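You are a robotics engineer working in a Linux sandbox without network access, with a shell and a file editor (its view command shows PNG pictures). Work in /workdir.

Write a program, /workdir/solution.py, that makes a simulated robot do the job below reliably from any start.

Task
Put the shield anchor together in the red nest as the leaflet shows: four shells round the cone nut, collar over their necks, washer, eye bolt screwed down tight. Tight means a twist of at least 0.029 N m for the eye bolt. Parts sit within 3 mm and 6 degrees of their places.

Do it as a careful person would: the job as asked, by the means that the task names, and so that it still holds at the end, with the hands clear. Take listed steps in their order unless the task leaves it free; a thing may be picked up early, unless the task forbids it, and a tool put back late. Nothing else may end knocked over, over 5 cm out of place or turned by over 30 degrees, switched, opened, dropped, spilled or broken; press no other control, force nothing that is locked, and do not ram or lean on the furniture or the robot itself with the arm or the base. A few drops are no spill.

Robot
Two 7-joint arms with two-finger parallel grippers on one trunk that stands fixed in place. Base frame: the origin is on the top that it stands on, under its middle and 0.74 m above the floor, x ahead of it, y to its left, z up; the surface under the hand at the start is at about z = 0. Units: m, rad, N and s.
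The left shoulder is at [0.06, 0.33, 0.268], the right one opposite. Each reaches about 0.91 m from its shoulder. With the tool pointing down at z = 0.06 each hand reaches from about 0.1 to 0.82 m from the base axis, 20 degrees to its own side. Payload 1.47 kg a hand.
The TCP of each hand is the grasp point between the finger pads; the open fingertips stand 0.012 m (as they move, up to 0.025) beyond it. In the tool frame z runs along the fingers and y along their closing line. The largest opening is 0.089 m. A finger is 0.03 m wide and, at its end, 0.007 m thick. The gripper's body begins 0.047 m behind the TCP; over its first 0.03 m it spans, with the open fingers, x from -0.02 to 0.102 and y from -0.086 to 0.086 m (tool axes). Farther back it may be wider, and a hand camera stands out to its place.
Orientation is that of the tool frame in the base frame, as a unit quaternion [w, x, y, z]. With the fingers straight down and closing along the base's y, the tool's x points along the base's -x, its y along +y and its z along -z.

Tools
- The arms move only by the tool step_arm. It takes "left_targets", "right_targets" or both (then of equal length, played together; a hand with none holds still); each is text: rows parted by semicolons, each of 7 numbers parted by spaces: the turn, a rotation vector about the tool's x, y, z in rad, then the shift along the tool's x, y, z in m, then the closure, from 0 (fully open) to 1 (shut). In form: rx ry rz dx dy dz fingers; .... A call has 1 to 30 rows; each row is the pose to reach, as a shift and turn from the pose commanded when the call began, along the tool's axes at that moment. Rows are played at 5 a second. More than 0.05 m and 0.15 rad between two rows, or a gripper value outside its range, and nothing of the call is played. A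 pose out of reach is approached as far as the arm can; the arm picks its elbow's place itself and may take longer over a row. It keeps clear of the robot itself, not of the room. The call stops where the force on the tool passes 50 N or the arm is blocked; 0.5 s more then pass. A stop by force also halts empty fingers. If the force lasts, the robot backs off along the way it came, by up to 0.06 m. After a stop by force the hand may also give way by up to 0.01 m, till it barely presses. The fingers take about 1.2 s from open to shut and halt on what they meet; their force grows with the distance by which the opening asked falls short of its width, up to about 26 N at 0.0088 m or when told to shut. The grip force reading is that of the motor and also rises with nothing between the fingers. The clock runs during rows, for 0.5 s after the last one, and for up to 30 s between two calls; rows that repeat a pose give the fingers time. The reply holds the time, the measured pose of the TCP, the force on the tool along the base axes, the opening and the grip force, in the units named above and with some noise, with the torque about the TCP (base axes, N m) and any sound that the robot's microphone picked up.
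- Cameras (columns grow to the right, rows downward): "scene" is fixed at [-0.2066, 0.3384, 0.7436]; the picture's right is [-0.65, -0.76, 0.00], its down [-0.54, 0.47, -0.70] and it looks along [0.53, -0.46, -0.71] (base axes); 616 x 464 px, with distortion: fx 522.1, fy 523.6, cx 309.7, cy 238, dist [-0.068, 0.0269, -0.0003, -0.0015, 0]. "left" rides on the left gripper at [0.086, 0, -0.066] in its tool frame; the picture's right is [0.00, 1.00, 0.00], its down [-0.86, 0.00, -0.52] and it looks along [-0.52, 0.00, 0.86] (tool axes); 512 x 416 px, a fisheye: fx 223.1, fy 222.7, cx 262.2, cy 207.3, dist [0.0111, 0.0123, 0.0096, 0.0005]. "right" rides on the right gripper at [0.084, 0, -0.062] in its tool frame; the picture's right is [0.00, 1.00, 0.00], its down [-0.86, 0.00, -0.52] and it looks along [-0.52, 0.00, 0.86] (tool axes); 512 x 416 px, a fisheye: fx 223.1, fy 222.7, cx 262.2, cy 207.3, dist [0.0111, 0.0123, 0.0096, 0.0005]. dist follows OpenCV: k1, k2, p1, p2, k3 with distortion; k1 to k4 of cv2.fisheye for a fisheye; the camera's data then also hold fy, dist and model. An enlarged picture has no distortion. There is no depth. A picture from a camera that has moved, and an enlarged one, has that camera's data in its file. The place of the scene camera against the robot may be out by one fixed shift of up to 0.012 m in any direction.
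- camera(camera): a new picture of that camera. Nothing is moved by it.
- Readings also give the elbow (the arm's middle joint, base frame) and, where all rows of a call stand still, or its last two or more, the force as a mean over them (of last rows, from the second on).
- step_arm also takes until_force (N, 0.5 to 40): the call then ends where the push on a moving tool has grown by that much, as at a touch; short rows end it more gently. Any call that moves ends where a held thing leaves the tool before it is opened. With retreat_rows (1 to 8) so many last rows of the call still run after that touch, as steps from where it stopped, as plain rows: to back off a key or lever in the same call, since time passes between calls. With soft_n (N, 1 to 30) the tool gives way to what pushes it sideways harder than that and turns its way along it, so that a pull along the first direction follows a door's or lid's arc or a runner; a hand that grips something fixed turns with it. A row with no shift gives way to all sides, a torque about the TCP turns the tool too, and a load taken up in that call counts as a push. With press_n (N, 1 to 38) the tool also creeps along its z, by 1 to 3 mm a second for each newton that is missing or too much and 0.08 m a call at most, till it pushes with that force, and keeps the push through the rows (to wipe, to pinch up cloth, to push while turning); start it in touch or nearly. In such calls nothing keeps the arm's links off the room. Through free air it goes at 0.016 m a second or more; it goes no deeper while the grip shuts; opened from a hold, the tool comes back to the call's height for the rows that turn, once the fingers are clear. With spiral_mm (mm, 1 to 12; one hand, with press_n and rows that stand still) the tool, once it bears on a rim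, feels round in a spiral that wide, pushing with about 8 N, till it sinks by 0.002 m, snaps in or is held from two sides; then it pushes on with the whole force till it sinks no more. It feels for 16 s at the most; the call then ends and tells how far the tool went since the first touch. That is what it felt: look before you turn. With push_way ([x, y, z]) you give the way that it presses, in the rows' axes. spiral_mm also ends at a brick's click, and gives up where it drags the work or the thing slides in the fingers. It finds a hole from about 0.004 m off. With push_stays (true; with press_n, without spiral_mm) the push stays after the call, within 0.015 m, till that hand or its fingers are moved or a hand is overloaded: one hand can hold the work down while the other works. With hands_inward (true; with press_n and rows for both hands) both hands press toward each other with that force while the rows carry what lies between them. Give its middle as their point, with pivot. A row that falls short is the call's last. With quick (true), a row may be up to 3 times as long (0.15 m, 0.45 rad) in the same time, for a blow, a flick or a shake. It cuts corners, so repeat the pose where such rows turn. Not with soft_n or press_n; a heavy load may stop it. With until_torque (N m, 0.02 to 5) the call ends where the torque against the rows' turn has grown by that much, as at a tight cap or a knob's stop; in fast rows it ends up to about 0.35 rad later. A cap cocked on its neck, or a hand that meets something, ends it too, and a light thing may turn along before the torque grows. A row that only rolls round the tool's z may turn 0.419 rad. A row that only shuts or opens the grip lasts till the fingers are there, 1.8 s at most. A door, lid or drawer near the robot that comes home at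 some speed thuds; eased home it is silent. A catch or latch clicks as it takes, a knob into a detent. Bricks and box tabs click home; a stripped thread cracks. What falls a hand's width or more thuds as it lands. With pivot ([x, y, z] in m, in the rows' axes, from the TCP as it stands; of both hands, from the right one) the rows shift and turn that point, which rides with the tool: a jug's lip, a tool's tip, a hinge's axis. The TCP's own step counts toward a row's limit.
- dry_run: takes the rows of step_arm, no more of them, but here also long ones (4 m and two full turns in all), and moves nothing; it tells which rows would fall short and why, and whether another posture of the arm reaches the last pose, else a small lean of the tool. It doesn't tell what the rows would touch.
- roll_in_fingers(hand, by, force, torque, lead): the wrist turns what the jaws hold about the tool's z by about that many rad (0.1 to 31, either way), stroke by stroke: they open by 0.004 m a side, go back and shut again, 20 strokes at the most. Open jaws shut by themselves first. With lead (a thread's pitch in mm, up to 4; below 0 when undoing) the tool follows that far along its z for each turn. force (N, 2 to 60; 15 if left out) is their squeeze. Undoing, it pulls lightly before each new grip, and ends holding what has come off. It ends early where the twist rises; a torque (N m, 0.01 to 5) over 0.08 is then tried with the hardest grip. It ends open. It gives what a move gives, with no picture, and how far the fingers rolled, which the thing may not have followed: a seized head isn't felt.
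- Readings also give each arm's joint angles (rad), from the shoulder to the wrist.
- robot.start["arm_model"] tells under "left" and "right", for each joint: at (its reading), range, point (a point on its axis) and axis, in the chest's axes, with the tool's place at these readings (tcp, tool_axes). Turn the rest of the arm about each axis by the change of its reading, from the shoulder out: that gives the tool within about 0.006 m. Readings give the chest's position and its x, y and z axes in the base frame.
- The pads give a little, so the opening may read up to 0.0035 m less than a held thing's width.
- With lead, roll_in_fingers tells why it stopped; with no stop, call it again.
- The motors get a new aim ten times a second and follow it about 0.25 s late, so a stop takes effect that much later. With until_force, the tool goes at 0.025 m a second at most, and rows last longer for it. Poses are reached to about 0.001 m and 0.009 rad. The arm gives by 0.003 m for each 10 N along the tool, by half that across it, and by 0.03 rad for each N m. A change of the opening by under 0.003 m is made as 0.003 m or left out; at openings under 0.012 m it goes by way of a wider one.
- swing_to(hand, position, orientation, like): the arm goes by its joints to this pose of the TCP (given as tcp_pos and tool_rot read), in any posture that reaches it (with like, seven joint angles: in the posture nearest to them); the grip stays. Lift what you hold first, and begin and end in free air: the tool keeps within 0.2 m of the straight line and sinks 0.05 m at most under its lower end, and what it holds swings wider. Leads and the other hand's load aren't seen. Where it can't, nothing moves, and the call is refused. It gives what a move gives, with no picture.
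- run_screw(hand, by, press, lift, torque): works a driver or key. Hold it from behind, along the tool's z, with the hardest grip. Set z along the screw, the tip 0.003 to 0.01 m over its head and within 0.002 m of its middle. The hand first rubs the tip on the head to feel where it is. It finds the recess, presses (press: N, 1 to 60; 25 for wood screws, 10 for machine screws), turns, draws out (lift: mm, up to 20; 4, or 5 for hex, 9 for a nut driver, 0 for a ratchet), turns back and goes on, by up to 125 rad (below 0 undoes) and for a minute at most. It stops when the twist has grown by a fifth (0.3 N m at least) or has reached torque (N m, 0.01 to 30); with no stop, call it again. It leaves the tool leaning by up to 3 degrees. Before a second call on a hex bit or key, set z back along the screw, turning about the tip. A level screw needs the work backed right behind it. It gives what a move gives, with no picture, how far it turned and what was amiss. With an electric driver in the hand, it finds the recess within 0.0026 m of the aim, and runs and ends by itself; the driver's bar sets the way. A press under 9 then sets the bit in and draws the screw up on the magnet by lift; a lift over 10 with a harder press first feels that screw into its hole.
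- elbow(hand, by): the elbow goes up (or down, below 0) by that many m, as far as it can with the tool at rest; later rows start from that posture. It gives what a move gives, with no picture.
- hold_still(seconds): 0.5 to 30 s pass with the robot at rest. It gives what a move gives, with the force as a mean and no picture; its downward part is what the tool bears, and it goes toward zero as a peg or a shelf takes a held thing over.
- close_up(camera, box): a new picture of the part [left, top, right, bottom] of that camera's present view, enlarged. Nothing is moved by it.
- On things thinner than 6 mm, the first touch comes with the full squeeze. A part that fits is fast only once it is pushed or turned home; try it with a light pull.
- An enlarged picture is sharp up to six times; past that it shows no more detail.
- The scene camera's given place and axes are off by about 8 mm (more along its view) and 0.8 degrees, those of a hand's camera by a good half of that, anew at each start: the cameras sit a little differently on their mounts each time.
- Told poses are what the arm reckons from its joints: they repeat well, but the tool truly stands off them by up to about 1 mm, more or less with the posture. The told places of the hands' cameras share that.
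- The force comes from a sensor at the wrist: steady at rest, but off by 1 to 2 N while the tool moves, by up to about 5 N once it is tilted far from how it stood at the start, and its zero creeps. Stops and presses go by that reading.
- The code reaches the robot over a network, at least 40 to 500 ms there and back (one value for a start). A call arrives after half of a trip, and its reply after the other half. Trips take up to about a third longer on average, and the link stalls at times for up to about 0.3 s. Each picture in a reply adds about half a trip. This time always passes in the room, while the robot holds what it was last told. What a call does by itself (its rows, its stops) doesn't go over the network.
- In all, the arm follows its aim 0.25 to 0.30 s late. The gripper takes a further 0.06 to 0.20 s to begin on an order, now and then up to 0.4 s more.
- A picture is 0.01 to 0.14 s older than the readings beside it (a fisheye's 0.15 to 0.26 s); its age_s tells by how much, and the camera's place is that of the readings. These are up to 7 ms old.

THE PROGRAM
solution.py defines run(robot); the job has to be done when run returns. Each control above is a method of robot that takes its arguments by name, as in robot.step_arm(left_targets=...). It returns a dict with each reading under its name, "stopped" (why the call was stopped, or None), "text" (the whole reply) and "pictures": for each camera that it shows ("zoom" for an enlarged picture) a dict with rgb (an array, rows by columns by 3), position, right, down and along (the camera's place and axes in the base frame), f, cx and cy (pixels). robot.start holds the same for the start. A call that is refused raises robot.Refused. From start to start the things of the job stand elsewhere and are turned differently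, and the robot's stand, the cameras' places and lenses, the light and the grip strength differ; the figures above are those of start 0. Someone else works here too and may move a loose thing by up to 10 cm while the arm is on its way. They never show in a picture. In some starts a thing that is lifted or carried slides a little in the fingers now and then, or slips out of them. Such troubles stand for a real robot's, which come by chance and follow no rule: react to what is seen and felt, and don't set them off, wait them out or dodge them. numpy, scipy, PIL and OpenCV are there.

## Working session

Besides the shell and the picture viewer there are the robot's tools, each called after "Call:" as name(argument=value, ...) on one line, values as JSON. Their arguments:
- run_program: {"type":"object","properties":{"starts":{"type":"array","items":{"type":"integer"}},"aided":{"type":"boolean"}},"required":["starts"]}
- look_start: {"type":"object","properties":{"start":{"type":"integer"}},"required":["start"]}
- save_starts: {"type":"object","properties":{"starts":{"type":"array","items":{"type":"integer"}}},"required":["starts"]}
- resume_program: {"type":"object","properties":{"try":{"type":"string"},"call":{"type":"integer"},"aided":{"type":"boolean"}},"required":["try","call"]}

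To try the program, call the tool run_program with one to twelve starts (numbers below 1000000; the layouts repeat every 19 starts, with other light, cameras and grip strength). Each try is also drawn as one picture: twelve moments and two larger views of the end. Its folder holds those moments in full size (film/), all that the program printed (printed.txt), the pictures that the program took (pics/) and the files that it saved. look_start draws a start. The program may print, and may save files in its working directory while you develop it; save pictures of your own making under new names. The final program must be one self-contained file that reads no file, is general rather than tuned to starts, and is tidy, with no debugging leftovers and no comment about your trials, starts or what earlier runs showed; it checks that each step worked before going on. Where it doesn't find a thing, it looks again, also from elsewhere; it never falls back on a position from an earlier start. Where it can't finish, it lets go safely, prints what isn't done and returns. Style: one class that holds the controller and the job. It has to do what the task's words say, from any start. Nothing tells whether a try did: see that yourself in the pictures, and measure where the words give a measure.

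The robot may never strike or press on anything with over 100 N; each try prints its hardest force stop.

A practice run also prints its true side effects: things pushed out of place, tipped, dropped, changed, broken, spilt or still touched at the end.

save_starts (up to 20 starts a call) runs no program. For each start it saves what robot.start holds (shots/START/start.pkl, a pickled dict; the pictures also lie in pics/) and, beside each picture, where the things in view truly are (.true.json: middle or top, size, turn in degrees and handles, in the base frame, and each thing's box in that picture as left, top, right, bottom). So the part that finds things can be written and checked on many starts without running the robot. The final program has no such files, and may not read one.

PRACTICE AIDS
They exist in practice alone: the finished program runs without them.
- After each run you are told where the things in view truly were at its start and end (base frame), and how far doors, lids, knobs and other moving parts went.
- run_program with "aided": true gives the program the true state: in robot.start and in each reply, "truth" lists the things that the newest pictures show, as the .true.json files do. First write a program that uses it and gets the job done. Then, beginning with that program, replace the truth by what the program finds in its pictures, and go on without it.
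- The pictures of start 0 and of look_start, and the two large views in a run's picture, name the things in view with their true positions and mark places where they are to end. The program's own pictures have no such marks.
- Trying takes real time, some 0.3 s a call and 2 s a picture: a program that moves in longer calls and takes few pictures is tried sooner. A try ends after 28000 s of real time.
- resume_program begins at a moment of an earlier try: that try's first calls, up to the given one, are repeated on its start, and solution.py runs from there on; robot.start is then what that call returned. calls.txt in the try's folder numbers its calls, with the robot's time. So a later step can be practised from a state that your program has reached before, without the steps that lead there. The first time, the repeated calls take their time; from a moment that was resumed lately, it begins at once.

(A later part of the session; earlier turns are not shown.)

View /workdir/v/a.png

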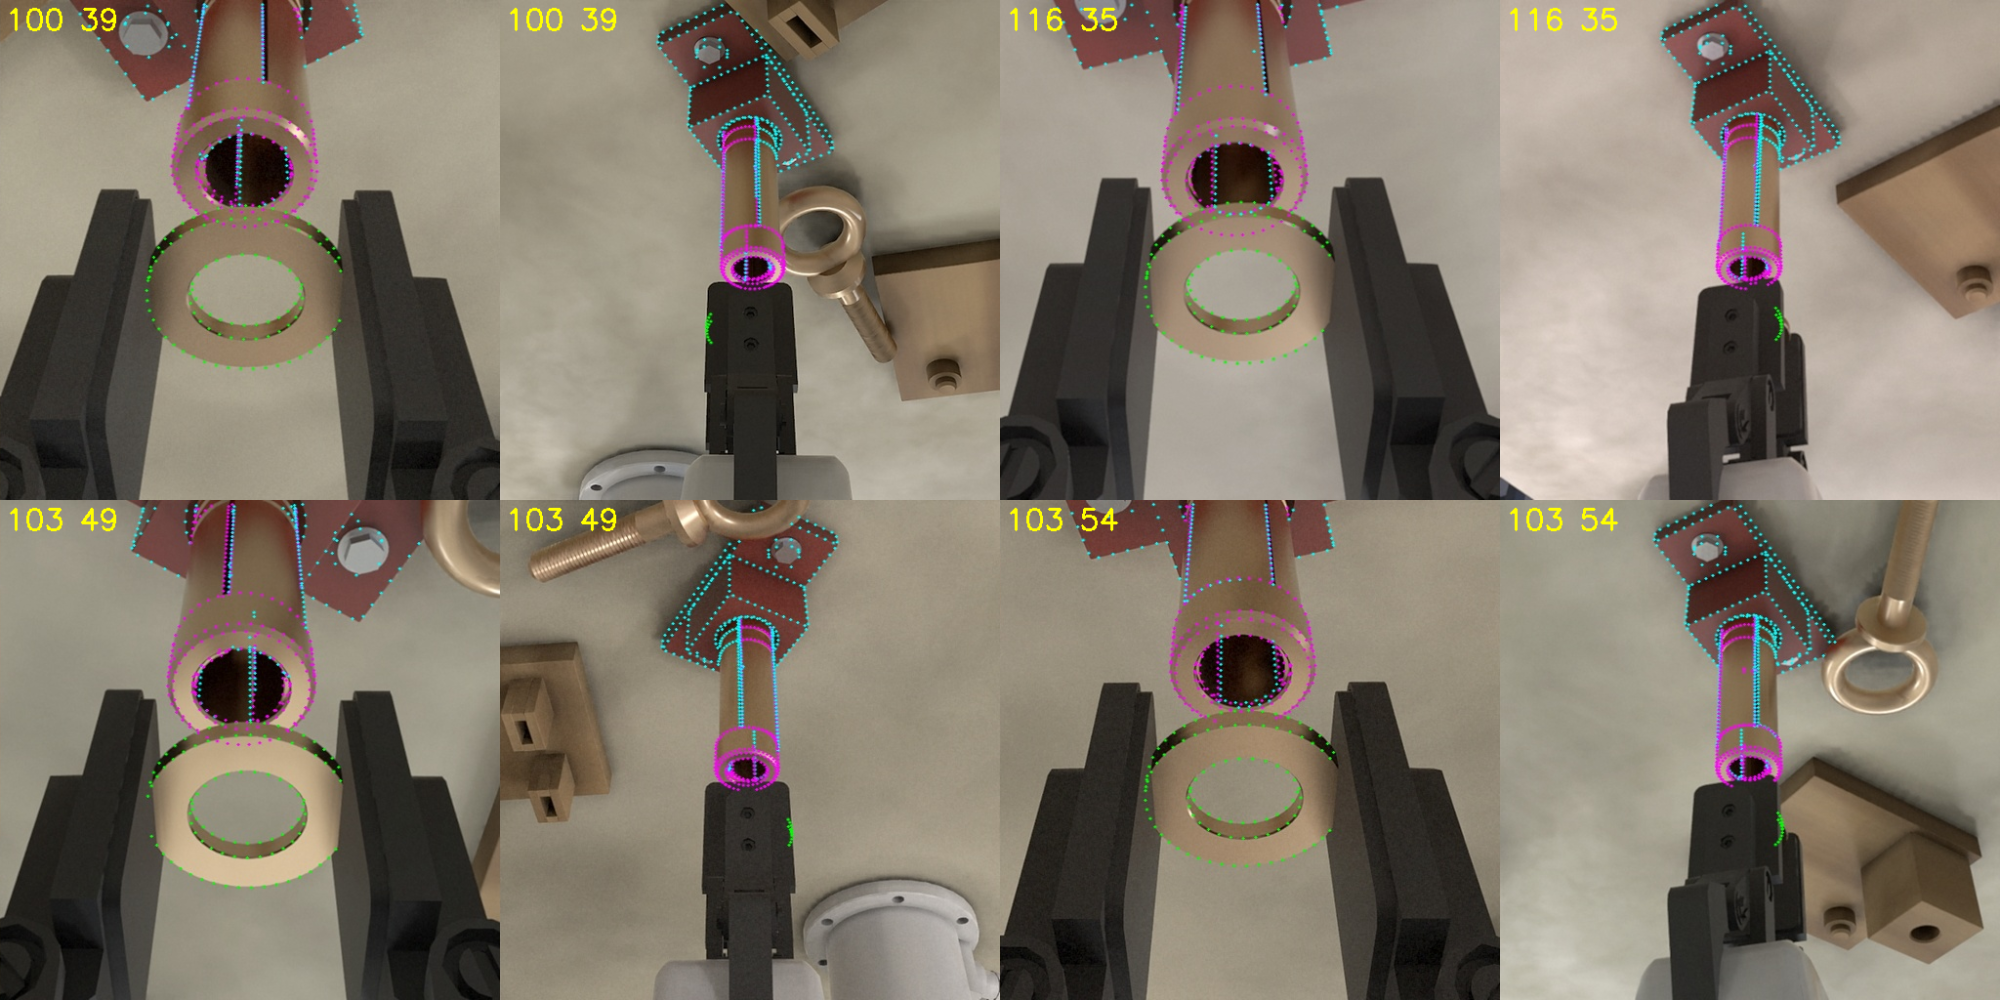

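```bash
cd /workdir; ls; wc -l src/*; cat src/p1_geometry.py src/p2_models.py
```

```text
__pycache__
build.sh
cases
data
dev
ed.py
lg.py
mont.py
pics
runs
shots
solution.py
solution_028.py
src
src_025
src_026
src_028
st.py
start0
v
  182 src/p1_geometry.py
  152 src/p2_models.py
  427 src/p3_vision.py
  152 src/p4_motion.py
  801 src/p5_job.py
 1714 total
"""Puts a shield anchor together: cone nut, four shells, collar, washer and eye bolt.

Lengths are in mm and angles in rad; a pose is a 4 x 4 matrix in the base frame. Every
thing has a small model, whose edges are fitted to the pictures of the hand cameras and
whose solid keeps the hands clear of it.
"""
import re
from functools import lru_cache
from itertools import accumulate
from types import SimpleNamespace as Record

import cv2
import numpy as np
from scipy.spatial.transform import Rotation

PI = np.pi
norm = np.linalg.norm
inverse = np.linalg.inv


# ------------------------------------------------------------------------------- poses

def frame(origin=(0, 0, 0), turn=(0, 0, 0)):
    """The pose, or stack of poses, with this origin and rotation vector."""
    origin, turn = np.broadcast_arrays(np.asarray(origin, float), np.asarray(turn, float))
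    pose = np.zeros(origin.shape[:-1] + (4, 4))
    rotation = Rotation.from_rotvec(turn.reshape(-1, 3).copy()).as_matrix()
    pose[..., :3, :3] = rotation.reshape(origin.shape + (3,))
    pose[..., :3, 3] = origin
    pose[..., 3, 3] = 1
    return pose


def carry(pose, points):
    """Points given in a pose's own axes, in the axes that the pose is given in."""
    origin = pose[..., None, :3, 3] if pose.ndim > 2 else pose[:3, 3]
    return np.asarray(points, float) @ np.swapaxes(pose[..., :3, :3], -1, -2) + origin


def turn_of(pose):
    return Rotation.from_matrix(pose[..., :3, :3]).as_rotvec()


def heading_of(vector):
    return np.arctan2(vector[1], vector[0])


def wrap(angle, period=2 * PI):
    return (angle + period / 2) % period - period / 2


def unit(vectors):
    return vectors / np.maximum(norm(vectors, axis=-1, keepdims=True), 1e-9)


def raised(pose, height):
    return frame((0, 0, height)) @ pose


def downward(origin, heading):
    """A tool pose with the fingers down and the camera towards the heading."""
    return frame(origin, (0, 0, heading)) @ frame(turn=(PI, 0, 0))


def grid(*axes):
    return np.stack(np.meshgrid(*axes, indexing='ij'), -1).reshape(-1, len(axes))


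# ------------------------------------------------------------------------------ shapes
# A shape has edges and a distance function. An edge point is a row of place, direction
# and radius; with a radius it stands for the outline of a rod round that place.

def solid(edges, distance):
    place, radius = edges[:, :3], abs(edges[:, 6:])
    outward = unit(np.cross(edges[:, 3:6], np.random.default_rng(0).normal(size=place.shape)))
    return Record(edges=edges, distance=distance, surface=place + radius * outward,
                  low=(place - radius).min(0) - 1, high=(place + radius).max(0) + 1)


def line(start, end, step, radii=(0, 0)):
    start, end = np.array([*start, radii[0]], float), np.array([*end, radii[1]], float)
    count = max(1, round(norm((end - start)[:3]) / step))
    points = start + (end - start) * ((np.arange(count) + 0.5) / count)[:, None]
    return np.c_[points[:, :3], np.tile(unit((end - start)[:3]), (count, 1)), points[:, 3]]


def arc(radius, height, step, half=PI, thickness=0):
    count = max(6, round(2 * half * radius / step))
    angle = half * (2 * (np.arange(count) + 0.5) / count - 1)
    x, y, zero = np.cos(angle), np.sin(angle), np.zeros(count)
    return np.c_[radius * x, radius * y, zero + height, -y, x, zero, zero + thickness]


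def block(low, high, step=5.0):
    low, high = np.array(low, float), np.array(high, float)
    corners = grid(*zip(low, high))
    edges = [line(a, b, step) for a in corners for b in corners
             if np.sum(a != b) == 1 and np.all(a <= b)]

    def distance(points):
        out = np.maximum(low - points, points - high)
        return norm(np.maximum(out, 0), axis=-1) + np.minimum(out.max(-1), 0)
    return solid(np.vstack(edges), distance)


def lathe(profile, step=2.5, gap=None):
    """A closed (radius, height) outline turned round z; with a gap, a quarter of that."""
    profile = np.array(profile, float)
    sides = list(zip(profile, np.roll(profile, -1, 0)))

    def half(radius):
        return PI if gap is None else PI / 4 - np.arcsin(gap / radius)

    def corner(radius, height, sign):
        return radius * np.cos(half(radius)), sign * radius * np.sin(half(radius)), height

    edges = [arc(radius, height, step, half(radius)) for radius, height in profile if radius]
    for (r0, z0), (r1, z1) in sides:
        for sign in (1, -1):
            if gap is not None:
                edges.append(line(corner(r0, z0, sign), corner(r1, z1, sign), step))
            elif z1 - z0 > 3 * abs(r1 - r0) and r0:
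                edges.append(line((0, 0, z0), (0, 0, z1), step, (sign * r0, sign * r1)))

    def distance(points):
        x, y, z = np.moveaxis(points, -1, 0)
        r, nearest, inside = np.hypot(x, y), np.inf, False
        for (r0, z0), (r1, z1) in sides:
            if r0 or r1:
                dr, dz, pr, pz = r1 - r0, z1 - z0, r - r0, z - z0
                part = np.clip((pr * dr + pz * dz) / (dr * dr + dz * dz), 0, 1)
                nearest = np.minimum(nearest, (pr - part * dr) ** 2 + (pz - part * dz) ** 2)
                inside = inside ^ (((z0 > z) != (z1 > z)) & ((pr * dz - pz * dr) * dz < 0))
        result = np.where(inside, -1, 1) * np.sqrt(nearest)
        return result if gap is None else np.maximum(result, (abs(y) - x) / 2 ** 0.5 + gap)
    return solid(np.vstack(edges), distance)


def post(radius, low, high, step=2.5):
    return lathe([(0, low), (radius, low), (radius, high), (0, high)], step)


def ring(radius, thickness, step=4.0):
    def distance(points):
        x, y, z = np.moveaxis(points, -1, 0)
        return np.hypot(np.hypot(x, y) - radius, z) - thickness
    edges = [arc(radius, 0, step, thickness=sign * thickness) for sign in (1, -1)]
    return solid(np.vstack(edges), distance)


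def moved(shape, origin=(0, 0, 0), turn=(0, 0, 0)):
    pose = frame(origin, turn)
    back, edges = inverse(pose), shape.edges
    return solid(np.c_[carry(pose, edges[:, :3]), edges[:, 3:6] @ pose[:3, :3].T, edges[:, 6]],
                 lambda points: shape.distance(carry(back, points)))


def joined(*shapes):
    return solid(np.vstack([shape.edges for shape in shapes]),
                 lambda points: np.min([shape.distance(points) for shape in shapes], 0))


def drilled(shape, hole):
    return solid(np.vstack([shape.edges, hole.edges[shape.distance(hole.edges[:, :3]) < 0.1]]),
                 lambda points: np.maximum(shape.distance(points), -hole.distance(points)))


def distance_to(things, points, limit):
    """How far each point lies from the nearest of the things, up to the limit."""
    nearest = np.full(np.shape(points)[:-1], float(limit))
    low, high = (bound(points, tuple(range(points.ndim - 1)), initial=start)
                 for bound, start in ((np.min, 1e6), (np.max, -1e6)))
    for item in things:
        shape = item.shape
        corners = carry(item.pose, grid(*zip(shape.low, shape.high)))
        if np.all(corners.min(0) < high + limit) and np.all(corners.max(0) > low - limit):
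            local = carry(inverse(item.pose), points)
            near = np.all((local > shape.low - limit) & (local < shape.high + limit), -1)
            nearest[near] = np.minimum(nearest[near], shape.distance(local[near]))
    return nearest


# ------------------------------------------------------------------------------ models

OPEN = 88.8                       # the widest opening of the fingers
WIDE = 75.0                       # an opening at which the fingers clear the eye all round
PAD_GIVE = 4.0                    # by how much the opening may read less than what is held
PITCH = 2.0                       # of the eye bolt's thread
STROKE = (1.9, -1.7)              # the tool's twists between which it turns the eye
TIGHT = 0.029                     # the least twist of the eye bolt, in N m
WIND_UP = 0.26                    # how far past whole turns from where it was put in the eye bolt comes tight
ELBOW_ROOM = 480.0                # how far out to its side an elbow may go with no fear of a wall
HOME = (-0.57, -0.87, 0.14, 2.48, 0.11, 1.52, 1.08)   # the joint angles of a parked arm, its elbow tucked in
LYING = (0, PI / 2, 0)            # the turn that lays a part's own z along x
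FLIPPED = (PI, 0, 0)
SPINS = np.arange(-PI, PI, PI / 12)
LEANS = (0, -0.16, 0.16, -0.32, 0.32, -0.6, 0.6)


def fingertip(width):
    """How far the fingertips stand beyond the TCP at this opening."""
    return np.sqrt(55 ** 2 - ((width - 17) / 2) ** 2) - 31


def finger_outline():
    """Those edges of the open fingers that the hand's own camera sees well."""
    ends = [((16.7, 2.5, 0), (16.7, 6.4, 0), 1), ((16.7, 6.94, -2), (16.7, 6.94, -35), 2.5),
            ((16.7, 2.5, -37.3), (16.7, 6.4, -37.3), 1.3), ((15.5, 0, -5), (15.5, 0, -33), 3.5),
            ((-13.7, 0, -4), (-13.7, 0, -33), 2.5), ((11, 0, 1.18), (-11, 0, 1.18), 2.2),
            ((11, 0, -36.1), (-11, 0, -36.1), 2.8)]
    edges = np.vstack([line(*end) for end in ends]) + (0, 44.35, 8.66, 0, 0, 0, 0)
    return solid(np.vstack([edges, edges * (1, -1, 1, 1, -1, 1, 1)]), lambda points: np.ones(len(points)))


@lru_cache(None)
def hand_shape(width):
    """The fingers, their links, the body, the camera and the wrist, in the tool frame."""
    y, z = width / 2, fingertip(width)
    finger = joined(block((-15, y, z - 38), (15, y + 7, z), 4),
                    block((-8, y + 7, z - 38), (8, y + 14, z - 11), 6),
                    block((-13, y, z - 56), (13, y + 22, z - 38), 8),
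                    block((-17, 0.6 * y + 5, -47), (17, 0.85 * y + 38, z - 56), 10))
    return joined(finger, moved(finger, turn=(0, 0, PI)),
                  block((-20, -0.6 * y - 59, -80), (20, 0.6 * y + 59, -47), 12),
                  block((-38, -58, -150), (38, 58, -72), 16),
                  block((66, -17, -82), (102, 17, -47), 12),
                  block((38, -9, -130), (92, 9, -82), 16),
                  post(48, -300, -150, 30))


def kind(shape, colour='brass', rests=(), twins=(), headings=(-PI, PI), step=3.0, round=False, **handling):
    """What is known of a sort of thing: its shape, its colour, the ways it may lie, and the
    turns about its middle after which it looks much the same.

    A part also has its seat, the height at which it ends up in the nest; the heights over
    that at which it enters and is let go; and its grips.
    """
    points = np.random.default_rng(0).uniform(shape.low - 6, shape.high + 6, (40000, 3))
    depth, corners = shape.distance(points), shape.edges[:, :3]
    return Record(shape=shape, colour=colour, rests=rests or [frame()], twins=twins, headings=headings,
                  step=step, round=round, size=norm(np.ptp(corners, axis=0) + 14) / 2,
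                  middle=(corners.min(0) + corners.max(0)) / 2, body=points[depth < 0][:48],
                  halo=points[(depth > 4) & (depth < 7)][:48], **handling)


def grip(end, centre, bite, width, spins=SPINS, leans=(0,), shifts=(0,), fuss=1):
    """A way to hold a part: by which end and where, how far the fingertips go past that, and the
    width between them; how it may be turned about the part's axis, leant, and shifted up the
    axis; and how much a lean speaks against it."""
    return Record(end=end, centre=np.array(centre), bite=bite, width=width, fuss=fuss,
                  ways=grid(spins, leans, shifts))


SHELL_SLOTS = [frame((x - 9.5, y, 14)) for x in (-34, 34) for y in (-32, 32)]
WASHER_PEG = frame((34, -36, 23))

MAST_FOOT = kind(joined(post(47, 0, 55, 8), post(34, 55, 84, 8), block((-125, -26, 84), (70, 26, 105))))
MAST = kind(post(22, 105, 600, 15))
ARM_FOOT = kind(lathe([(0, 0), (64, 0), (64, 12), (50, 12), (50, 180), (85, 200), (85, 320), (0, 320)], 12))
NEST = kind(joined(drilled(block((-22, -22, 8.5), (22, 22, 37), 4),
                           lathe([(0, 12.5), (13.15, 12.5), (13.15, 35), (15.45, 37), (15.45, 40), (0, 40)], 3)),
                   block((-22, -54, 0), (22, 54, 8.5)),
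                   *[moved(post(7.5, 8.5, 14, 8), (0, y, 0)) for y in (-38, 38)]),
            'red', headings=(-PI / 2, PI / 2), step=4.0)
SHELL_HOLDER = kind(joined(block((-62, -58, 0), (62, 58, 14), 8),
                           *[block((x - 8.8, y - 15, 14), (x + 8.8, y + 15, 38), 10)
                             for x in (-34, 34) for y in (-32, 32)]),
                    headings=(PI / 2, 3 * PI / 2), step=6.0)
BOLT_HOLDER = kind(joined(block((-66, -66, 0), (66, 66, 14), 8),
                          drilled(block((12, 12, 14), (60, 60, 58), 6), moved(post(8.4, 14, 58.05, 4), (36, 36, 0))),
                          moved(post(5.3, 14, 28, 6), (34, -36, 0))), step=6.0)
LEAFLET = kind(moved(block((0, -211, 0), (2, 211, 298), 14), (0, 0, 3), (0, 0.52, 0)),
               None, headings=(-0.5, 0.5), step=16.0)

NUT = kind(lathe([(8.5, 0), (13, 0), (13, 5), (10.8, 5), (9.4, 35), (8.5, 35)], 2.0),
           rests=[frame(), frame((0, 0, 35), FLIPPED), frame((-17, 0, 13.5), (0, PI / 2 + 0.12, 0))],
           round=True, seat=12.5, entry=28, release=0,
           grips=[grip('top', (0, 0, 35), 9, 19.4, leans=LEANS), grip('bottom', (0, 0, 0), 9, 26),
                  grip('side', (0, 0, 6), 8, 26, leans=LEANS, shifts=(0, -10, 10))])
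SHELL = kind(lathe([(11, 0), *[(12.8, rib) for rib in (0, 8, 16, 24, 32)], (12.8, 82), (11.1, 82), (11.1, 90),
                    (9.5, 92), (8.3, 92), (8.3, 33), (9.7, 30)], 2.0, gap=0.55),
             rests=[frame((-46, 0, 12.8), LYING), frame((46, 0, -6.2), (0, -PI / 2, 0)), frame()],
             twins=PI * np.eye(3), seat=17.5, entry=25, release=10.5,
             grips=[grip('top', (8.68, 0, 92), 8, 4.8, (PI / 2, -PI / 2), (0, -0.25, 0.25), fuss=14),
                    grip('bottom', (10.5, 0, 0), 8, 4.6, (PI / 2, -PI / 2)),
                    *[grip('side', (9.4, 0, 40), 6, width, spin + np.add.outer((0, PI), (-0.4, -0.2, 0, 0.2, 0.4)).ravel(),
                           LEANS, (0, -16, -32, 20, 42)) for spin, width in ((0, 17.3), (PI / 2, 6.6))]])
SLEEVE = kind(post(12.8, 38, 99))                                 # the four shells together in the nest
COLLAR = kind(lathe([(11.3, 0), (13.15, 0), (13.15, 11), (12.15, 12), (8.7, 12), (8.7, 10), (11.3, 10)], 2.0),
              rests=[frame(), frame((0, 0, 12), FLIPPED), frame((-6, 0, 13.15), LYING)], twins=[FLIPPED],
              round=True, seat=99.5, entry=13, release=0,
              grips=[grip('top', (0, 0, 12), 9, 26.3, leans=LEANS), grip('bottom', (0, 0, 0), 4, 26.3),
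                     grip('side', (0, 0, -11), 8, 26.3, shifts=(0, 8, 17, 26))])
WASHER = kind(lathe([(8.5, 0), (15, 0), (15, 3), (8.5, 3)], 2.0), round=True, seat=111.5, entry=7, release=0,
              grips=[grip('top', (0, 0, 3), 7, 30, leans=LEANS),
                     grip('side', (0, 0, -13), 6, 30, leans=LEANS, shifts=(6, 14, 22))])
BOLT = kind(joined(lathe([(0, -80), (6.8, -80), (7.8, -78.5), (7.8, 0), (17.5, 0), (17.5, 4), (11, 11), (0, 11)], 3),
                   moved(ring(24.3, 6.2), (0, 0, 36.5), (PI / 2, 0, 0))),
            rests=[*[frame((0, 0, 17.5), LYING) @ frame(turn=(0, 0, PI / 2 + roll)) for roll in (-0.4, 0, 0.4)],
                   frame((0, 0, 80))],
            seat=115.5, entry=82, release=12,
            grips=[grip('top', (0, 0, 67), 32, 12.4, (0, PI)),
                   grip('side', (0, 0, -21), 9, 15.2, leans=LEANS, shifts=(0, -12, -24, -36))])


def thing(name, sort, pose=None):
    return Record(name=name, kind=sort, shape=sort.shape, pose=pose, match=0.0)


def adopt(item, found):
    item.pose, item.match = found.pose, found.match


def middle(item):
    return carry(item.pose, item.kind.middle)


def turned(pose, sort, turn):
    """The pose of such a thing after a turn about its middle, given in its own axes."""
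    return pose @ frame(sort.middle, turn) @ frame(-sort.middle)


def top(item):
    return carry(item.pose, item.kind.grips[0].centre)


def loosened(item, shift, tilt, spin=None, lift=None, axes=None):
    """The thing, with the slack for a fit: sideways, up, and about the level and upright axes."""
    item.axes = frame(middle(item)) if axes is None else axes
    item.slack = np.array([shift, shift, shift if lift is None else lift,
                           tilt, tilt, tilt if spin is None else spin])
    return item
```

```bash
cd /workdir; cat src/p4_motion.py
```

```text
# ------------------------------------------------------------------------------ motion

def polar(hand, pose):
    """Reach, azimuth and height of the TCP from the arm's foot, and the tool's twist and tilt there."""
    offset = pose[:2, 3] - hand.foot[:2]
    local = frame(turn=(0, 0, -heading_of(offset))) @ pose
    axis = np.cross((0, 0, -1), local[:3, 2])
    tilt = unit(axis) * np.arctan2(norm(axis), -local[2, 2])
    twist = heading_of((frame(turn=-tilt) @ local)[:, 0])
    return np.array([norm(offset), heading_of(offset), pose[2, 3], twist, *tilt[:2]])


def stretch(hand, pose):
    """How far the wrist is from a comfortable reach; under 1 is easy."""
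    return ((polar(hand, backed(pose, 200))[0] - 400) / 260) ** 4


def strain(hand, pose):
    """How awkward a tool pose is for this arm, by reach, twist and tilt."""
    twist, sideways, inward = polar(hand, pose)[3:]
    return stretch(hand, pose) + (twist / 2.2) ** 6 + sideways ** 2 + (2 if inward > 0 else 1) * inward ** 2


def arm_of(model, chest):
    """The arm's joints and its tool in the base frame, at the joint angles that the model names."""
    tool = frame(1000 * np.add(model['tcp'], chest))
    tool[:3, :3] = np.transpose(model['tool_axes'])
    return Record(angles=np.array(model['at']), points=1000 * np.add(model['point'], chest),
                  axes=np.array(model['axis']), tool=tool)


def forecast(hand, poses):
    """How far out to its side the elbow goes, how sharply it folds and how nearly straight the wrist
    gets, as the arm follows the poses with the least turn of its joints."""
    arm, angles, elbow, fold, wrist = hand.arm, hand.joints, 0, 0, PI
    for pose in [*poses, poses[-1]]:
        turns = frame(arm.points, arm.axes * (angles - arm.angles)[:, None]) @ frame(-arm.points)
        links = np.array(list(accumulate(turns, np.matmul)))
        points = carry(links, arm.points[:, None])[:, 0]
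        axes = np.einsum('nij,nj->ni', links[:, :3, :3], arm.axes)
        forearm = points[4] + axes[4] * np.dot(points[3] - points[4], axes[4])
        elbow = max(elbow, hand.side * points[3, 1], hand.side * forearm[1])
        tool = links[-1] @ arm.tool
        slopes = np.c_[np.cross(axes, tool[:3, 3] - points), axes].T
        wanted = np.r_[(pose - tool)[:3, 3], turn_of(pose @ inverse(tool))]
        angles = angles + np.clip(np.linalg.lstsq(slopes, wanted, rcond=None)[0], -0.4, 0.4)
        fold, wrist = max(fold, angles[3]), min(wrist, angles[5])
    return elbow, fold, wrist


def parked(hand):
    return downward((280, 410 * hand.side, 310), hand.side * PI / 2)


def in_rows(path, step):
    """Poses along a path, a function of the share of the way, close enough to be rows of a call."""
    poses = path(np.linspace(0, 1, 21)[:, None])
    moves = inverse(poses[:-1]) @ poses[1:]
    count = int(20 * max(norm(moves[:, :3, 3], axis=1).max() / step, norm(turn_of(moves), axis=1).max() / 0.13)) + 1
    return list(path(np.arange(1, count + 1)[:, None] / count))


def straight(start, goal, step=40):
    move = inverse(start) @ goal
    return in_rows(lambda share: start @ frame(share * move[:3, 3], share * turn_of(move)), step)


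def sweep(hand, start, goal):
    """A way round the arm's foot, on which the wrist does not pass its end stop."""
    first, last = polar(hand, start), polar(hand, goal)
    wrist = hand.side * hand.joints[6]
    first[3] = wrist + wrap(first[3] - wrist)

    def path(share):
        reach, azimuth, height, twist, sideways, inward = (first + share * (last - first)).T
        zero = 0 * reach
        return (frame(hand.foot, np.c_[zero, zero, azimuth]) @ frame(np.c_[reach, zero, height], np.c_[sideways, inward, zero])
                @ frame(turn=np.c_[zero, zero, twist]) @ frame(turn=FLIPPED))
    return in_rows(path, 42)


def helix(start, angle, pitch, step):
    """Poses that roll the tool by the angle, while it follows a thread of that pitch."""
    angles = np.linspace(0, angle, int(abs(angle) / step) + 2)[1:, None]
    return list(start @ frame(angles * (0, 0, pitch / (2 * PI)), angles * (0, 0, 1)))


def backed(pose, distance):
    """The tool pose, drawn back along the fingers."""
    return pose @ frame((0, 0, -distance))


def apart(first, second):
    """How far two poses lie apart, with a turn counted by what it moves 100 mm from the origin."""
    move = inverse(first) @ second
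    return norm(move[:3, 3]) + 100 * norm(turn_of(move))


def surface(things):
    return np.vstack([carry(item.pose, item.shape.surface) for item in things])


def clearance(bodies, poses, obstacles):
    """The least gap, up to 30 mm, between the obstacles and the bodies carried through the poses."""
    poses = np.array(poses)
    return min(distance_to(obstacles, carry(poses, surface(bodies)), 30).min(),
               distance_to(bodies, carry(inverse(poses), surface(obstacles)), 30).min())


def grip_poses(part, hold):
    """Tool poses in the part's frame for that way to hold it, each with the end that it leaves
    the hand with ('any' if no hand could take the top from it) and what speaks against it."""
    facing = {'top': (0, 0, 0), 'side': PI * unit(np.array([1, 0, 1])), 'bottom': FLIPPED}[hold.end]
    for spin, lean, shift in hold.ways:
        room = 40 * max(lean, 0) * (part.kind is BOLT)            # for a finger that leans towards the eye
        site = frame(hold.centre + (0, 0, shift - room), (0, 0, spin)) @ frame(turn=facing)
        tip = downward((0, 0, -hold.bite), 0) @ frame(turn=(0, lean, 0))
        pose = site @ tip @ frame((8 * np.sign(lean), 0, -fingertip(hold.width)))
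        awkward = hold.end == 'side' and (shift > 0 or abs(lean) > 0.5)
        end = 'any' if awkward else hold.end
        doubt = (hold.fuss + (lean < -0.5)) * lean ** 2 + 0.05 * (lean != 0) + abs(shift) / 20 + 2.5 * awkward
        yield pose, end, doubt
        if hold.end == 'side':
            yield pose @ frame(turn=(0, 0, PI)), end, doubt + 1.2


def top_grips(part):
    """A few of the tool poses for taking the part by its top."""
    return [pose for pose, _, _ in grip_poses(part, part.kind.grips[0])][::1 + 12 * part.kind.round]


def passable(part, grip, width):
    """Whether a hand that holds the part so leaves the other room to take it by the top."""
    giver = Record(shape=hand_shape(round(width)), pose=grip)
    taker = Record(shape=hand_shape(round(part.kind.grips[0].width + 15)), pose=frame())
    return any(clearance([taker], [backed(pose, 45), pose], [giver]) > 6 for pose in top_grips(part))


def plumbed(goal, width):
    """The tool pose, set upright about the fingertips if it is nearly so."""
    if goal[2, 2] > -np.cos(0.13):
        return goal
    return backed(downward(carry(goal, (0, 0, fingertip(width))), heading_of(goal[:, 0])), fingertip(width))


def shortfall(goal, hold, obstacles):
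    """By how much the fingers have to stop short of the goal, to stay off what the part lies on."""
    lifts = np.arange(0, hold.bite, 0.5)
    tips = grid((-15, 0, 15), np.outer((-1, 1), hold.width / 2 + np.array([0, 5, 11])).ravel(), [fingertip(hold.width)])
    points = carry(goal, tips - lifts[:, None, None] * (0, 0, 1))
    gaps = np.minimum(distance_to(obstacles, points, 1), points[..., 2]).min(1)
    return min(lifts[gaps > 0.3], default=hold.bite)
```

```bash
cd /workdir; sed -n 1,400p src/p5_job.py
```

```text
# ----------------------------------------------------------------------------- the job

class AnchorFitter:
    """Drives the hands, keeps track of the things and puts the anchor together.

    A step that does not come out as it should raises RuntimeError, and the job goes on
    from whatever the hands then hold and the cameras see.
    """

    def __init__(self, robot):
        self.robot = robot
        self.hands = [Record(name=name, side=side, foot=np.array([60.0, 330 * side, 0]), opening=OPEN,
                             load=None, held_width=0, calibrated=False) for name, side in (('left', 1), ('right', -1))]
        self.hands[0].other, self.hands[1].other = self.hands[::-1]
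        self.read(robot.start)
        for hand in self.hands:
            hand.arm = arm_of(robot.start['arm_model'][hand.name], robot.start['chest position'])
            hand.lens = robot.start['pictures'][hand.name]
            hand.mount = hand.told_mount = inverse(hand.pose) @ camera_pose(hand.lens)
        self.trunk = [thing('mast', MAST, frame()), thing('foot of the mast', MAST_FOOT, frame()),
                      *[thing('foot of an arm', ARM_FOOT, frame(hand.foot)) for hand in self.hands]]
        self.leaflet, self.nest = thing('leaflet', LEAFLET), thing('nest', NEST)
        self.bolt_holder, self.shell_holder = thing('bolt holder', BOLT_HOLDER), thing('shell holder', SHELL_HOLDER)
        self.fixtures = [self.leaflet, self.nest, self.bolt_holder, self.shell_holder]
        self.shells = [thing(f'shell {number}', SHELL) for number in (1, 2, 3, 4)]
        self.nut, self.collar = thing('cone nut', NUT), thing('collar', COLLAR)
        self.washer, self.bolt = thing('washer', WASHER), thing('eye bolt', BOLT)
        self.parts = [self.nut, *self.shells, self.collar, self.washer, self.bolt]
        for part in self.parts:
            part.seated, part.spin = False, 0
        self.chosen, self.failed = [], []

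    def known(self, *without):
        """The things whose places are known."""
        return [item for item in self.trunk + self.fixtures + self.parts
                if item.pose is not None and not any(item is other for other in without)]

    def stack(self):
        return [part for part in self.parts if part.seated]

    def holder(self, part):
        return next((hand for hand in self.hands if hand.load is part), None)

    # ---- moving

    def read(self, reply):
        for hand in self.hands:
            w, x, y, z = reply[f'{hand.name}_tool_rot']
            hand.pose = frame(1000 * np.array(reply[f'{hand.name}_tcp_pos']), Rotation.from_quat([x, y, z, w]).as_rotvec())
            hand.width = 1000 * reply[f'{hand.name}_gripper_width']
            hand.shape = hand_shape(round(hand.width))
            hand.joints, hand.elbow = np.array(reply[f'{hand.name}_joint angles']), reply[f'{hand.name}_elbow']
            hand.force, hand.torque = np.array(reply[f'{hand.name}_wrist_force']), np.array(reply[f'{hand.name}_ft_torque'])
            if hand.load:
                hand.load.pose = hand.pose @ hand.hold

    @staticmethod
    def rows(hand, poses):
        moves = inverse(hand.pose) @ np.array(poses)
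        turns = turn_of(moves)
        for before, turn in zip(turns, turns[1:]):
            if norm(turn - before) > PI:                          # past half a turn: keep counting up
                turn -= 2 * PI * unit(turn)
        table = np.c_[turns, moves[:, :3, 3] / 1000, np.full(len(moves), 1 - hand.opening / OPEN)]
        return {f'{hand.name}_targets': ';'.join(' '.join(f'{value:.5f}' for value in row) for row in table)}

    def play(self, hand, poses, **options):
        """Moves the hand through the poses, and tells whether a limit in the options ended that early."""
        for first in range(0, len(poses), 20):
            reply = self.robot.step_arm(**self.rows(hand, poses[first:first + 20]), **options)
            self.read(reply)
            for each in self.hands:
                self.check_load(each)
            if reply['stopped'] and not options:
                raise RuntimeError(f'the {hand.name} arm was stopped: {reply["stopped"]}')
            if reply['stopped']:
                return True
        return False

    @staticmethod
    def check_load(hand):
        """If the fingers have closed further, the load is gone, or is a shell that has rolled up on its edge."""
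        part = hand.load
        if part and hand.width < hand.held_width - PAD_GIVE:
            if part.kind is not SHELL or hand.width < 3:
                hand.load = None
                raise RuntimeError(f'the {part.name} slipped out of the {hand.name} hand')
            hand.held_width, hand.hold = hand.width, turned(hand.hold, SHELL, (0, 0, PI / 2))
            part.pose = hand.pose @ hand.hold

    def set_fingers(self, hand, opening):
        if abs(hand.opening - opening) > 1:
            hand.opening = opening
            self.play(hand, [hand.pose] * 2)

    def settle(self, hand, goal, point=(0, 0, 24)):
        """Goes straight to the goal, and makes up for what this point of the tool falls short by."""
        for _ in range(3):
            if norm(carry(goal, point) - carry(hand.pose, point)) < 0.25 and apart(goal, hand.pose) < 1.5:
                break
            self.play(hand, straight(hand.pose, goal, 15) + [goal])

    def feel(self, hand, goal, step, force=4):
        """Goes straight towards the goal, and tells whether it touched something on the way."""
        return self.play(hand, straight(hand.pose, goal, step), until_force=force)

    def bodies(self, hand, opening):
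        """The hand and its load, in the tool frame."""
        if hand.load:
            return [Record(shape=hand.shape, pose=frame()), Record(shape=hand.load.shape, pose=hand.hold)]
        return [Record(shape=hand_shape(round(opening)), pose=frame())]

    def route(self, hand, goal, opening):
        """The clearest way to the goal: up, across and down."""
        bodies, obstacles = self.bodies(hand, opening), [*self.known(hand.load), hand.other]
        points, ways = surface(bodies), []
        if apart(hand.pose, goal) < 25:
            return straight(hand.pose, goal)
        for height in (125, 170, 225, 280):
            start, end = (raised(pose, max(0, height - carry(pose, points)[:, 2].min())) for pose in (hand.pose, goal))
            across = sweep(hand, start, end)
            gap = clearance(bodies, across, obstacles)
            ways.append((min(gap, 22) - height / 100, straight(hand.pose, start) + across + straight(end, goal, 30)))
            if gap >= 22:
                break
        merit, way = max(ways, key=lambda way: way[0])
        return way if merit > 2 else None

    def head_for(self, hand, goal, opening):
        """Takes the clearest way to the goal, and tells whether the hand got there."""
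        way = self.route(hand, goal, opening)
        if way is None:
            raise RuntimeError(f'there is no clear way for the {hand.name} hand')
        if apart(hand.pose, goal) > 3:
            hand.opening = hand.opening if hand.load else opening
            self.play(hand, way + [goal])
        if not hand.load:
            self.set_fingers(hand, opening)
        return apart(hand.pose, goal) < 15

    def travel(self, hand, goal, opening=OPEN):
        if not self.head_for(hand, goal, opening):
            raise RuntimeError(f'the {hand.name} hand fell short of its goal')

    def park(self, *hands):
        for hand in hands:
            if not self.head_for(hand, parked(hand), OPEN) or norm(hand.joints - HOME) > 0.3:
                self.swing_home(hand)

    def swing_home(self, hand):
        """Parks a hand that is in free air, by its joints, so that the elbow ends tucked in."""
        goal = parked(hand)
        turn = np.roll(Rotation.from_matrix(goal[:3, :3]).as_quat(), 1)
        try:
            self.read(self.robot.swing_to(hand=hand.name, position=list(goal[:3, 3] / 1000),
                                          orientation=list(turn), like=list(HOME)))
        except self.robot.Refused as refusal:
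            print(f'The {hand.name} arm keeps its posture: {refusal}')

    def tuck_in(self, hand):
        """Lifts an elbow that has swung far out to its side."""
        if 1000 * hand.side * hand.elbow[1] > ELBOW_ROOM + 40:
            self.read(self.robot.elbow(hand=hand.name, by=0.1))

    def best(self, plans, obstacles, moving=0.2):
        """The cheapest plan whose poses are clear of the obstacles and within the arm's reach, if there is one."""
        for plan in plans:
            plan.doubts = self.doubts(plan, obstacles)
            plan.cost += moving * min(1, apart(plan.hand.pose, plan.poses[0]) / 40)
            plan.cost += sum(0.5 * max(0, 1 - apart(tried.poses[-1], plan.poses[-1]) / 60)
                             for tried in self.failed if tried.hand is plan.hand)
        refusals = 0
        while plans and refusals < 10:
            plan = min(plans, key=lambda plan: plan.cost)
            if plan.cost > 12:
                break
            doubt = next(plan.doubts, None)
            if doubt is None:
                self.chosen.append(plan)
                return plan
            plan.cost += doubt
            if doubt == np.inf:
                refusals += 1
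                for other in plans:
                    if other.hand is plan.hand:
                        other.cost += 1 / max(apart(other.poses[-1], plan.poses[-1]) / 20, 0.01) ** 2
        return None

    def choose(self, plans, obstacles):
        plan = self.best(plans, obstacles)
        if plan is None:
            raise RuntimeError('no hand has a clear way there')
        return plan

    def doubts(self, plan, obstacles):
        """The further costs of a plan, one by one, so that the slow checks are spent on good plans only."""
        hand = plan.hand
        plan.gap = clearance(self.bodies(hand, plan.opening), plan.poses, obstacles)
        yield 5 / max(plan.gap + 0.3, 0.01) - 0.15
        plan.elbow, plan.fold, plan.wrist = forecast(hand, sweep(hand, hand.pose, plan.poses[0]) + plan.poses)
        excess = (plan.elbow - ELBOW_ROOM) / 13, (plan.fold - 3) / 0.1, (0.5 - plan.wrist) / 0.2
        yield np.sum(np.clip(excess, 0, (3, 2, 2)) ** 2)
        if getattr(plan, 'end', None) == 'side' and not passable(plan.part, plan.grip, plan.width):
            plan.end = 'any'
            yield 2.5
        yield self.rehearse(plan)

    def rehearse(self, plan):
        """What speaks against the plan after a dry run: only while it leaves a tight spot may the arm fall short."""
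        way = self.route(plan.hand, plan.poses[0], plan.opening)
        if way is None:
            return np.inf
        way = way[:-1][::len(way) // 14 + 1] + [plan.poses[0], plan.poses[-1]]
        short = re.search(r'fall short: row ([\d, ]+)', self.robot.dry_run(**self.rows(plan.hand, way))['text'])
        rows = [int(row) for row in short[1].split(',')] if short else [0]
        return 0.2 * rows[-1] if rows[-1] <= min(len(rows), len(way) // 2 - 1) else np.inf

    # ---- looking

    def look(self, hand, centre=None, radius=None, drift=0.01):
        """A list of one view from the hand's camera: all it sees, or the part round a centre if that shows."""
        if centre is None:
            picture = self.robot.camera(camera=hand.name)['pictures'][hand.name]
        else:
            camera, size = hand.pose @ hand.mount, np.array(hand.lens['rgb'].shape[1::-1])
            pixel = project(hand.lens, camera, centre)
            if norm(pixel - size / 2) > 235 or not 10 < pixel[1] < 0.8 * size[1]:
                return []
            half = hand.lens['f'] * radius / norm(centre - camera[:3, 3])
            box = np.clip(np.round([*(pixel - half), *(pixel + half)]), 0, [*size, *size])
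            picture = self.robot.close_up(camera=hand.name, box=[int(side) for side in box])['pictures']['zoom']
        return [Record(image=features(picture['rgb']), lens=picture, drift=drift, fields={}, blind=False,
                       camera=camera_pose(picture) @ inverse(hand.told_mount) @ hand.mount,
                       hands=[Record(shape=each.shape, pose=each.pose) for each in self.hands])]

    def calibrate(self, hand):
        """Finds how the camera truly sits on the hand, from where it shows the open fingers."""
        wide = self.look(hand)
        close = [view for y in (-46, 46) for view in self.look(hand, carry(hand.pose, (0, y, -5)), 30)]
        for view in wide + close:
            view.camera, view.hands = hand.told_mount, []
        fingers = Record(shape=finger_outline(), kind=Record(size=60), pose=frame(),
                         axes=frame((0, 0, -10), turn_of(hand.told_mount)), slack=np.array([3.5, 3.5, 7, 0.008, 0.008, 0.008]))
        align(fingers, wide)
        fit([fingers], wide, (2, 1.5, 1))
        fit([fingers], close, (1.5, 1, 0.6, 0.4, 0.3))
        if fingers.match > 0.75:
            hand.mount, hand.calibrated = inverse(fingers.pose) @ hand.told_mount, True

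    def survey(self, wanted):
        """Finds afresh all that is loose, and looks again from elsewhere while a part is missing."""
        self.park(*self.hands)
        loose = self.fixtures + [part for part in self.parts if not part.seated]
        for shift, height in ((0, 310), (-60, 270), (30, 340)):
            wide, near = [], [[], [], []]
            for x, y, heading in ((300, 170, -2.5), (280, 410, PI / 2), (290, 170, 0)):
                for hand in self.hands:
                    self.travel(hand, downward((x + shift, y * hand.side, height), heading * hand.side))
                    if not hand.calibrated:
                        self.calibrate(hand)
                wide += [view for hand in self.hands if hand.calibrated for view in self.look(hand, drift=0.7)]
                for fixture, views in zip(self.fixtures[1:], near):
                    if fixture.pose is not None:
                        views += self.close_ups(middle(fixture), fixture.kind.size + 35)
            while loose:
                item = loose.pop()
                item.pose = item.pose if item is self.nest else None
            if all(hand.calibrated for hand in self.hands) and self.find_fixtures(wide):
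                self.find_in_holders()
                self.find_on_table(wide)
                self.find_aloft(near)
                if all(part.pose is not None for part in self.parts):
                    break
        if wanted.pose is None:
            raise RuntimeError(f'the {wanted.name} is not to be seen')

    def close_ups(self, centre, radius):
        return [view for hand in self.hands for view in self.look(hand, centre, radius, 1.5)]

    def find_fixtures(self, wide):
        for item in self.fixtures:
            if item.pose is None:
                near, step = 280 if item is self.leaflet else 50, item.kind.step
                cells = grid(np.arange(near, 620, step), np.arange(-420, 460, step))
                found = search(item.kind, cells, wide, wide, self.known())
                item.pose = found.pose if found.match > 0.42 else None
            if item is self.nest and item.pose is not None:
                refine(item, self.close_ups(middle(item), 70), self.known(item))
        return self.leaflet.pose is not None and self.nest.pose is not None

    def missing(self, sort):
        return next((part for part in self.parts if part.kind is sort and part.pose is None), None)

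    def find_in_holders(self):
        for holder, sort, slots in ((self.shell_holder, SHELL, SHELL_SLOTS), (self.bolt_holder, WASHER, [WASHER_PEG])):
            if holder.pose is None or not self.missing(sort):
                continue
            views = self.close_ups(middle(holder) + (0, 0, 25), 100)
            fit([loosened(holder, 2, 0.002, 0.03, 0.2)], views, (3, 2, 1.5), self.known(holder))
            for pose in sorted(holder.pose @ slots, key=lambda pose: min(polar(hand, pose)[0] for hand in self.hands)):
                upright, askew = (loosened(thing('', sort, pose), 0.8, 0.012, 0.06, 0.05) for _ in range(2))
                prove(upright, views, (2.5, 1.5, 1), self.known())
                if upright.match <= 0.5:
                    track(askew, [], views, self.known())
                if self.missing(sort) and (upright.match > 0.5 or askew.match > 0.65):
                    adopt(self.missing(sort), upright if upright.match > 0.5 else askew)

    def find_on_table(self, wide):
        """Tries each missing part on each patch of brass, and believes the best fits first."""
        fits, taken = [], set()
        for cells, height in brass_patches(wide, self.known()):
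            views = self.close_ups(np.r_[cells.mean(0), height / 2], max(norm(np.ptp(cells, axis=0)), height) / 2 + 15)
            for sort in filter(self.missing, (BOLT, SHELL, NUT, WASHER, COLLAR) if views else ()):
                item = search(sort, cells, wide, views, self.known())
                if item.match > 0.42:
                    item.cells = set(map(tuple, cells[distance_to([item], np.insert(cells, 2, 10, 1), 20) < 15]))
                    item.merit += 0.5 * len(item.cells) / len(cells)
                    fits.append(item)
        for item in sorted(fits, key=lambda item: -item.merit):
            if item.merit > 1.4 and self.missing(item.kind) and len(item.cells & taken) < len(item.cells) / 2:
                adopt(self.missing(item.kind), item)
                taken |= item.cells

    def find_aloft(self, near):
        """Looks on and against the fixtures for parts that are missing, or lie at one and match badly."""
        for part in self.parts:
            if not part.seated and (part.pose is None or part.match < 0.7):
                for fixture, views in zip(self.fixtures[1:], near):
                    if fixture.pose is None or len(views) < 2:
                        continue
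                    if part.pose is None or distance_to([fixture], surface([part]), 10).min() < 10:
                        found = search_aloft(part.kind, fixture, views, self.known(part))
                        least = 0.53 if part.pose is None else part.match + 0.05
                        if found.match > least and has_room(found, self.known(part)):
                            adopt(part, found)

    def watch(self, hand, focus, headings, distances):
        """Puts the hand where its camera has the focus in view from the side."""
        plans = []
        for heading, distance in grid(hand.side * np.radians(headings), distances):
            pose = downward(focus + distance * np.array([np.cos(heading), np.sin(heading), 0.75]), heading)
            plans.append(Record(hand=hand, opening=OPEN, poses=[pose], cost=strain(hand, pose) + distance / 200))
        self.travel(hand, self.choose(plans, [*self.known(), hand.other]).poses[0])

    def views_of(self, hand, part):
        """Close views of the part from this hand, and from the one that holds it."""
        giver = self.holder(part)
        views = self.look(hand, middle(part), part.kind.size + 12)
        if part.kind is SHELL or giver:
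            views += self.look(hand, top(part), 30)
        if giver:
            views += self.look(giver, middle(part), part.kind.size + 12, 2)
        return [brass_only(view) if giver and part.kind is SHELL else view for view in views]

    def locate(self, hand, part, slack, twins=()):
        """Measures the part, and what lies right beside it, as this hand sees them."""
        giver, views = self.holder(part), self.views_of(hand, part)
        beside = [loosened(item, 1.5, 0.002, 0.02, 0.3) for item in self.fixtures[1:]
                  if item.pose is not None and distance_to([item], surface([part]), 20).min() < 20]
        found = loosened(Record(**vars(part)), slack, slack / (50 if giver else 150), slack / 60, slack if giver else 0.05)
        track(found, beside, views, self.known(part, *beside))
        try_twins(found, twins, views, self.known(part))
        self.believe(part, found, 0.48)

    def inspect_shell(self, giver):
        """Has the other hand look from the side at how a shell lies in the fingers."""
        self.watch(giver.other, middle(giver.load), (150, 165, 180, 195), (80, 110))
        self.believe(giver.load, search_in_hand(giver, self.views_of(giver.other, giver.load)), 0.55)

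    def believe(self, part, found, least_match):
        if found.match < least_match:
            raise RuntimeError(f'the {part.name} is not where it was')
        part.pose, giver = found.pose, self.holder(part)
        if giver:
            giver.hold = inverse(giver.pose) @ part.pose

    # ---- taking hold

    def grip_plans(self, part, hands):
        """Ways to take the part: from above if it lies somewhere, by its top if a hand holds it."""
        plans, held, obstacles = [], self.holder(part), self.known(part)
        for hold in part.kind.grips[:1 if held else None]:
            for pose, end, doubt in grip_poses(part, hold):
                goal = part.pose @ pose if held else plumbed(part.pose @ pose, hold.width)
                if goal[2, 2] > -0.72 and not held:
                    continue
                short = shortfall(goal, hold, obstacles)
                if hold.bite - short < 1.5:
                    continue
                goal = backed(goal, short)
                hover = backed(goal, max(45, (145 - goal[2, 3]) / max(-goal[2, 2], 0.8)))
                poses = [hover, *straight(hover, backed(goal, 2), 16)]
                for hand in hands:
                    cost = strain(hand, goal) + doubt + 3 / (hold.bite - short) - 3 / hold.bite
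                    if part.kind is SHELL and end == 'top':
                        cost += min(strain(hand, self.seat(part, spin) @ pose) for spin in self.spins(part))
                    plans += [Record(hand=hand, part=part, end=end, grip=backed(pose, short), shallow=short > 0,
                                     width=hold.width, opening=max(12.5, hold.width + spare), poses=poses, cost=cost + extra)
                              for spare, extra in ((15, 0), (8, 0.6))]
        return plans
```

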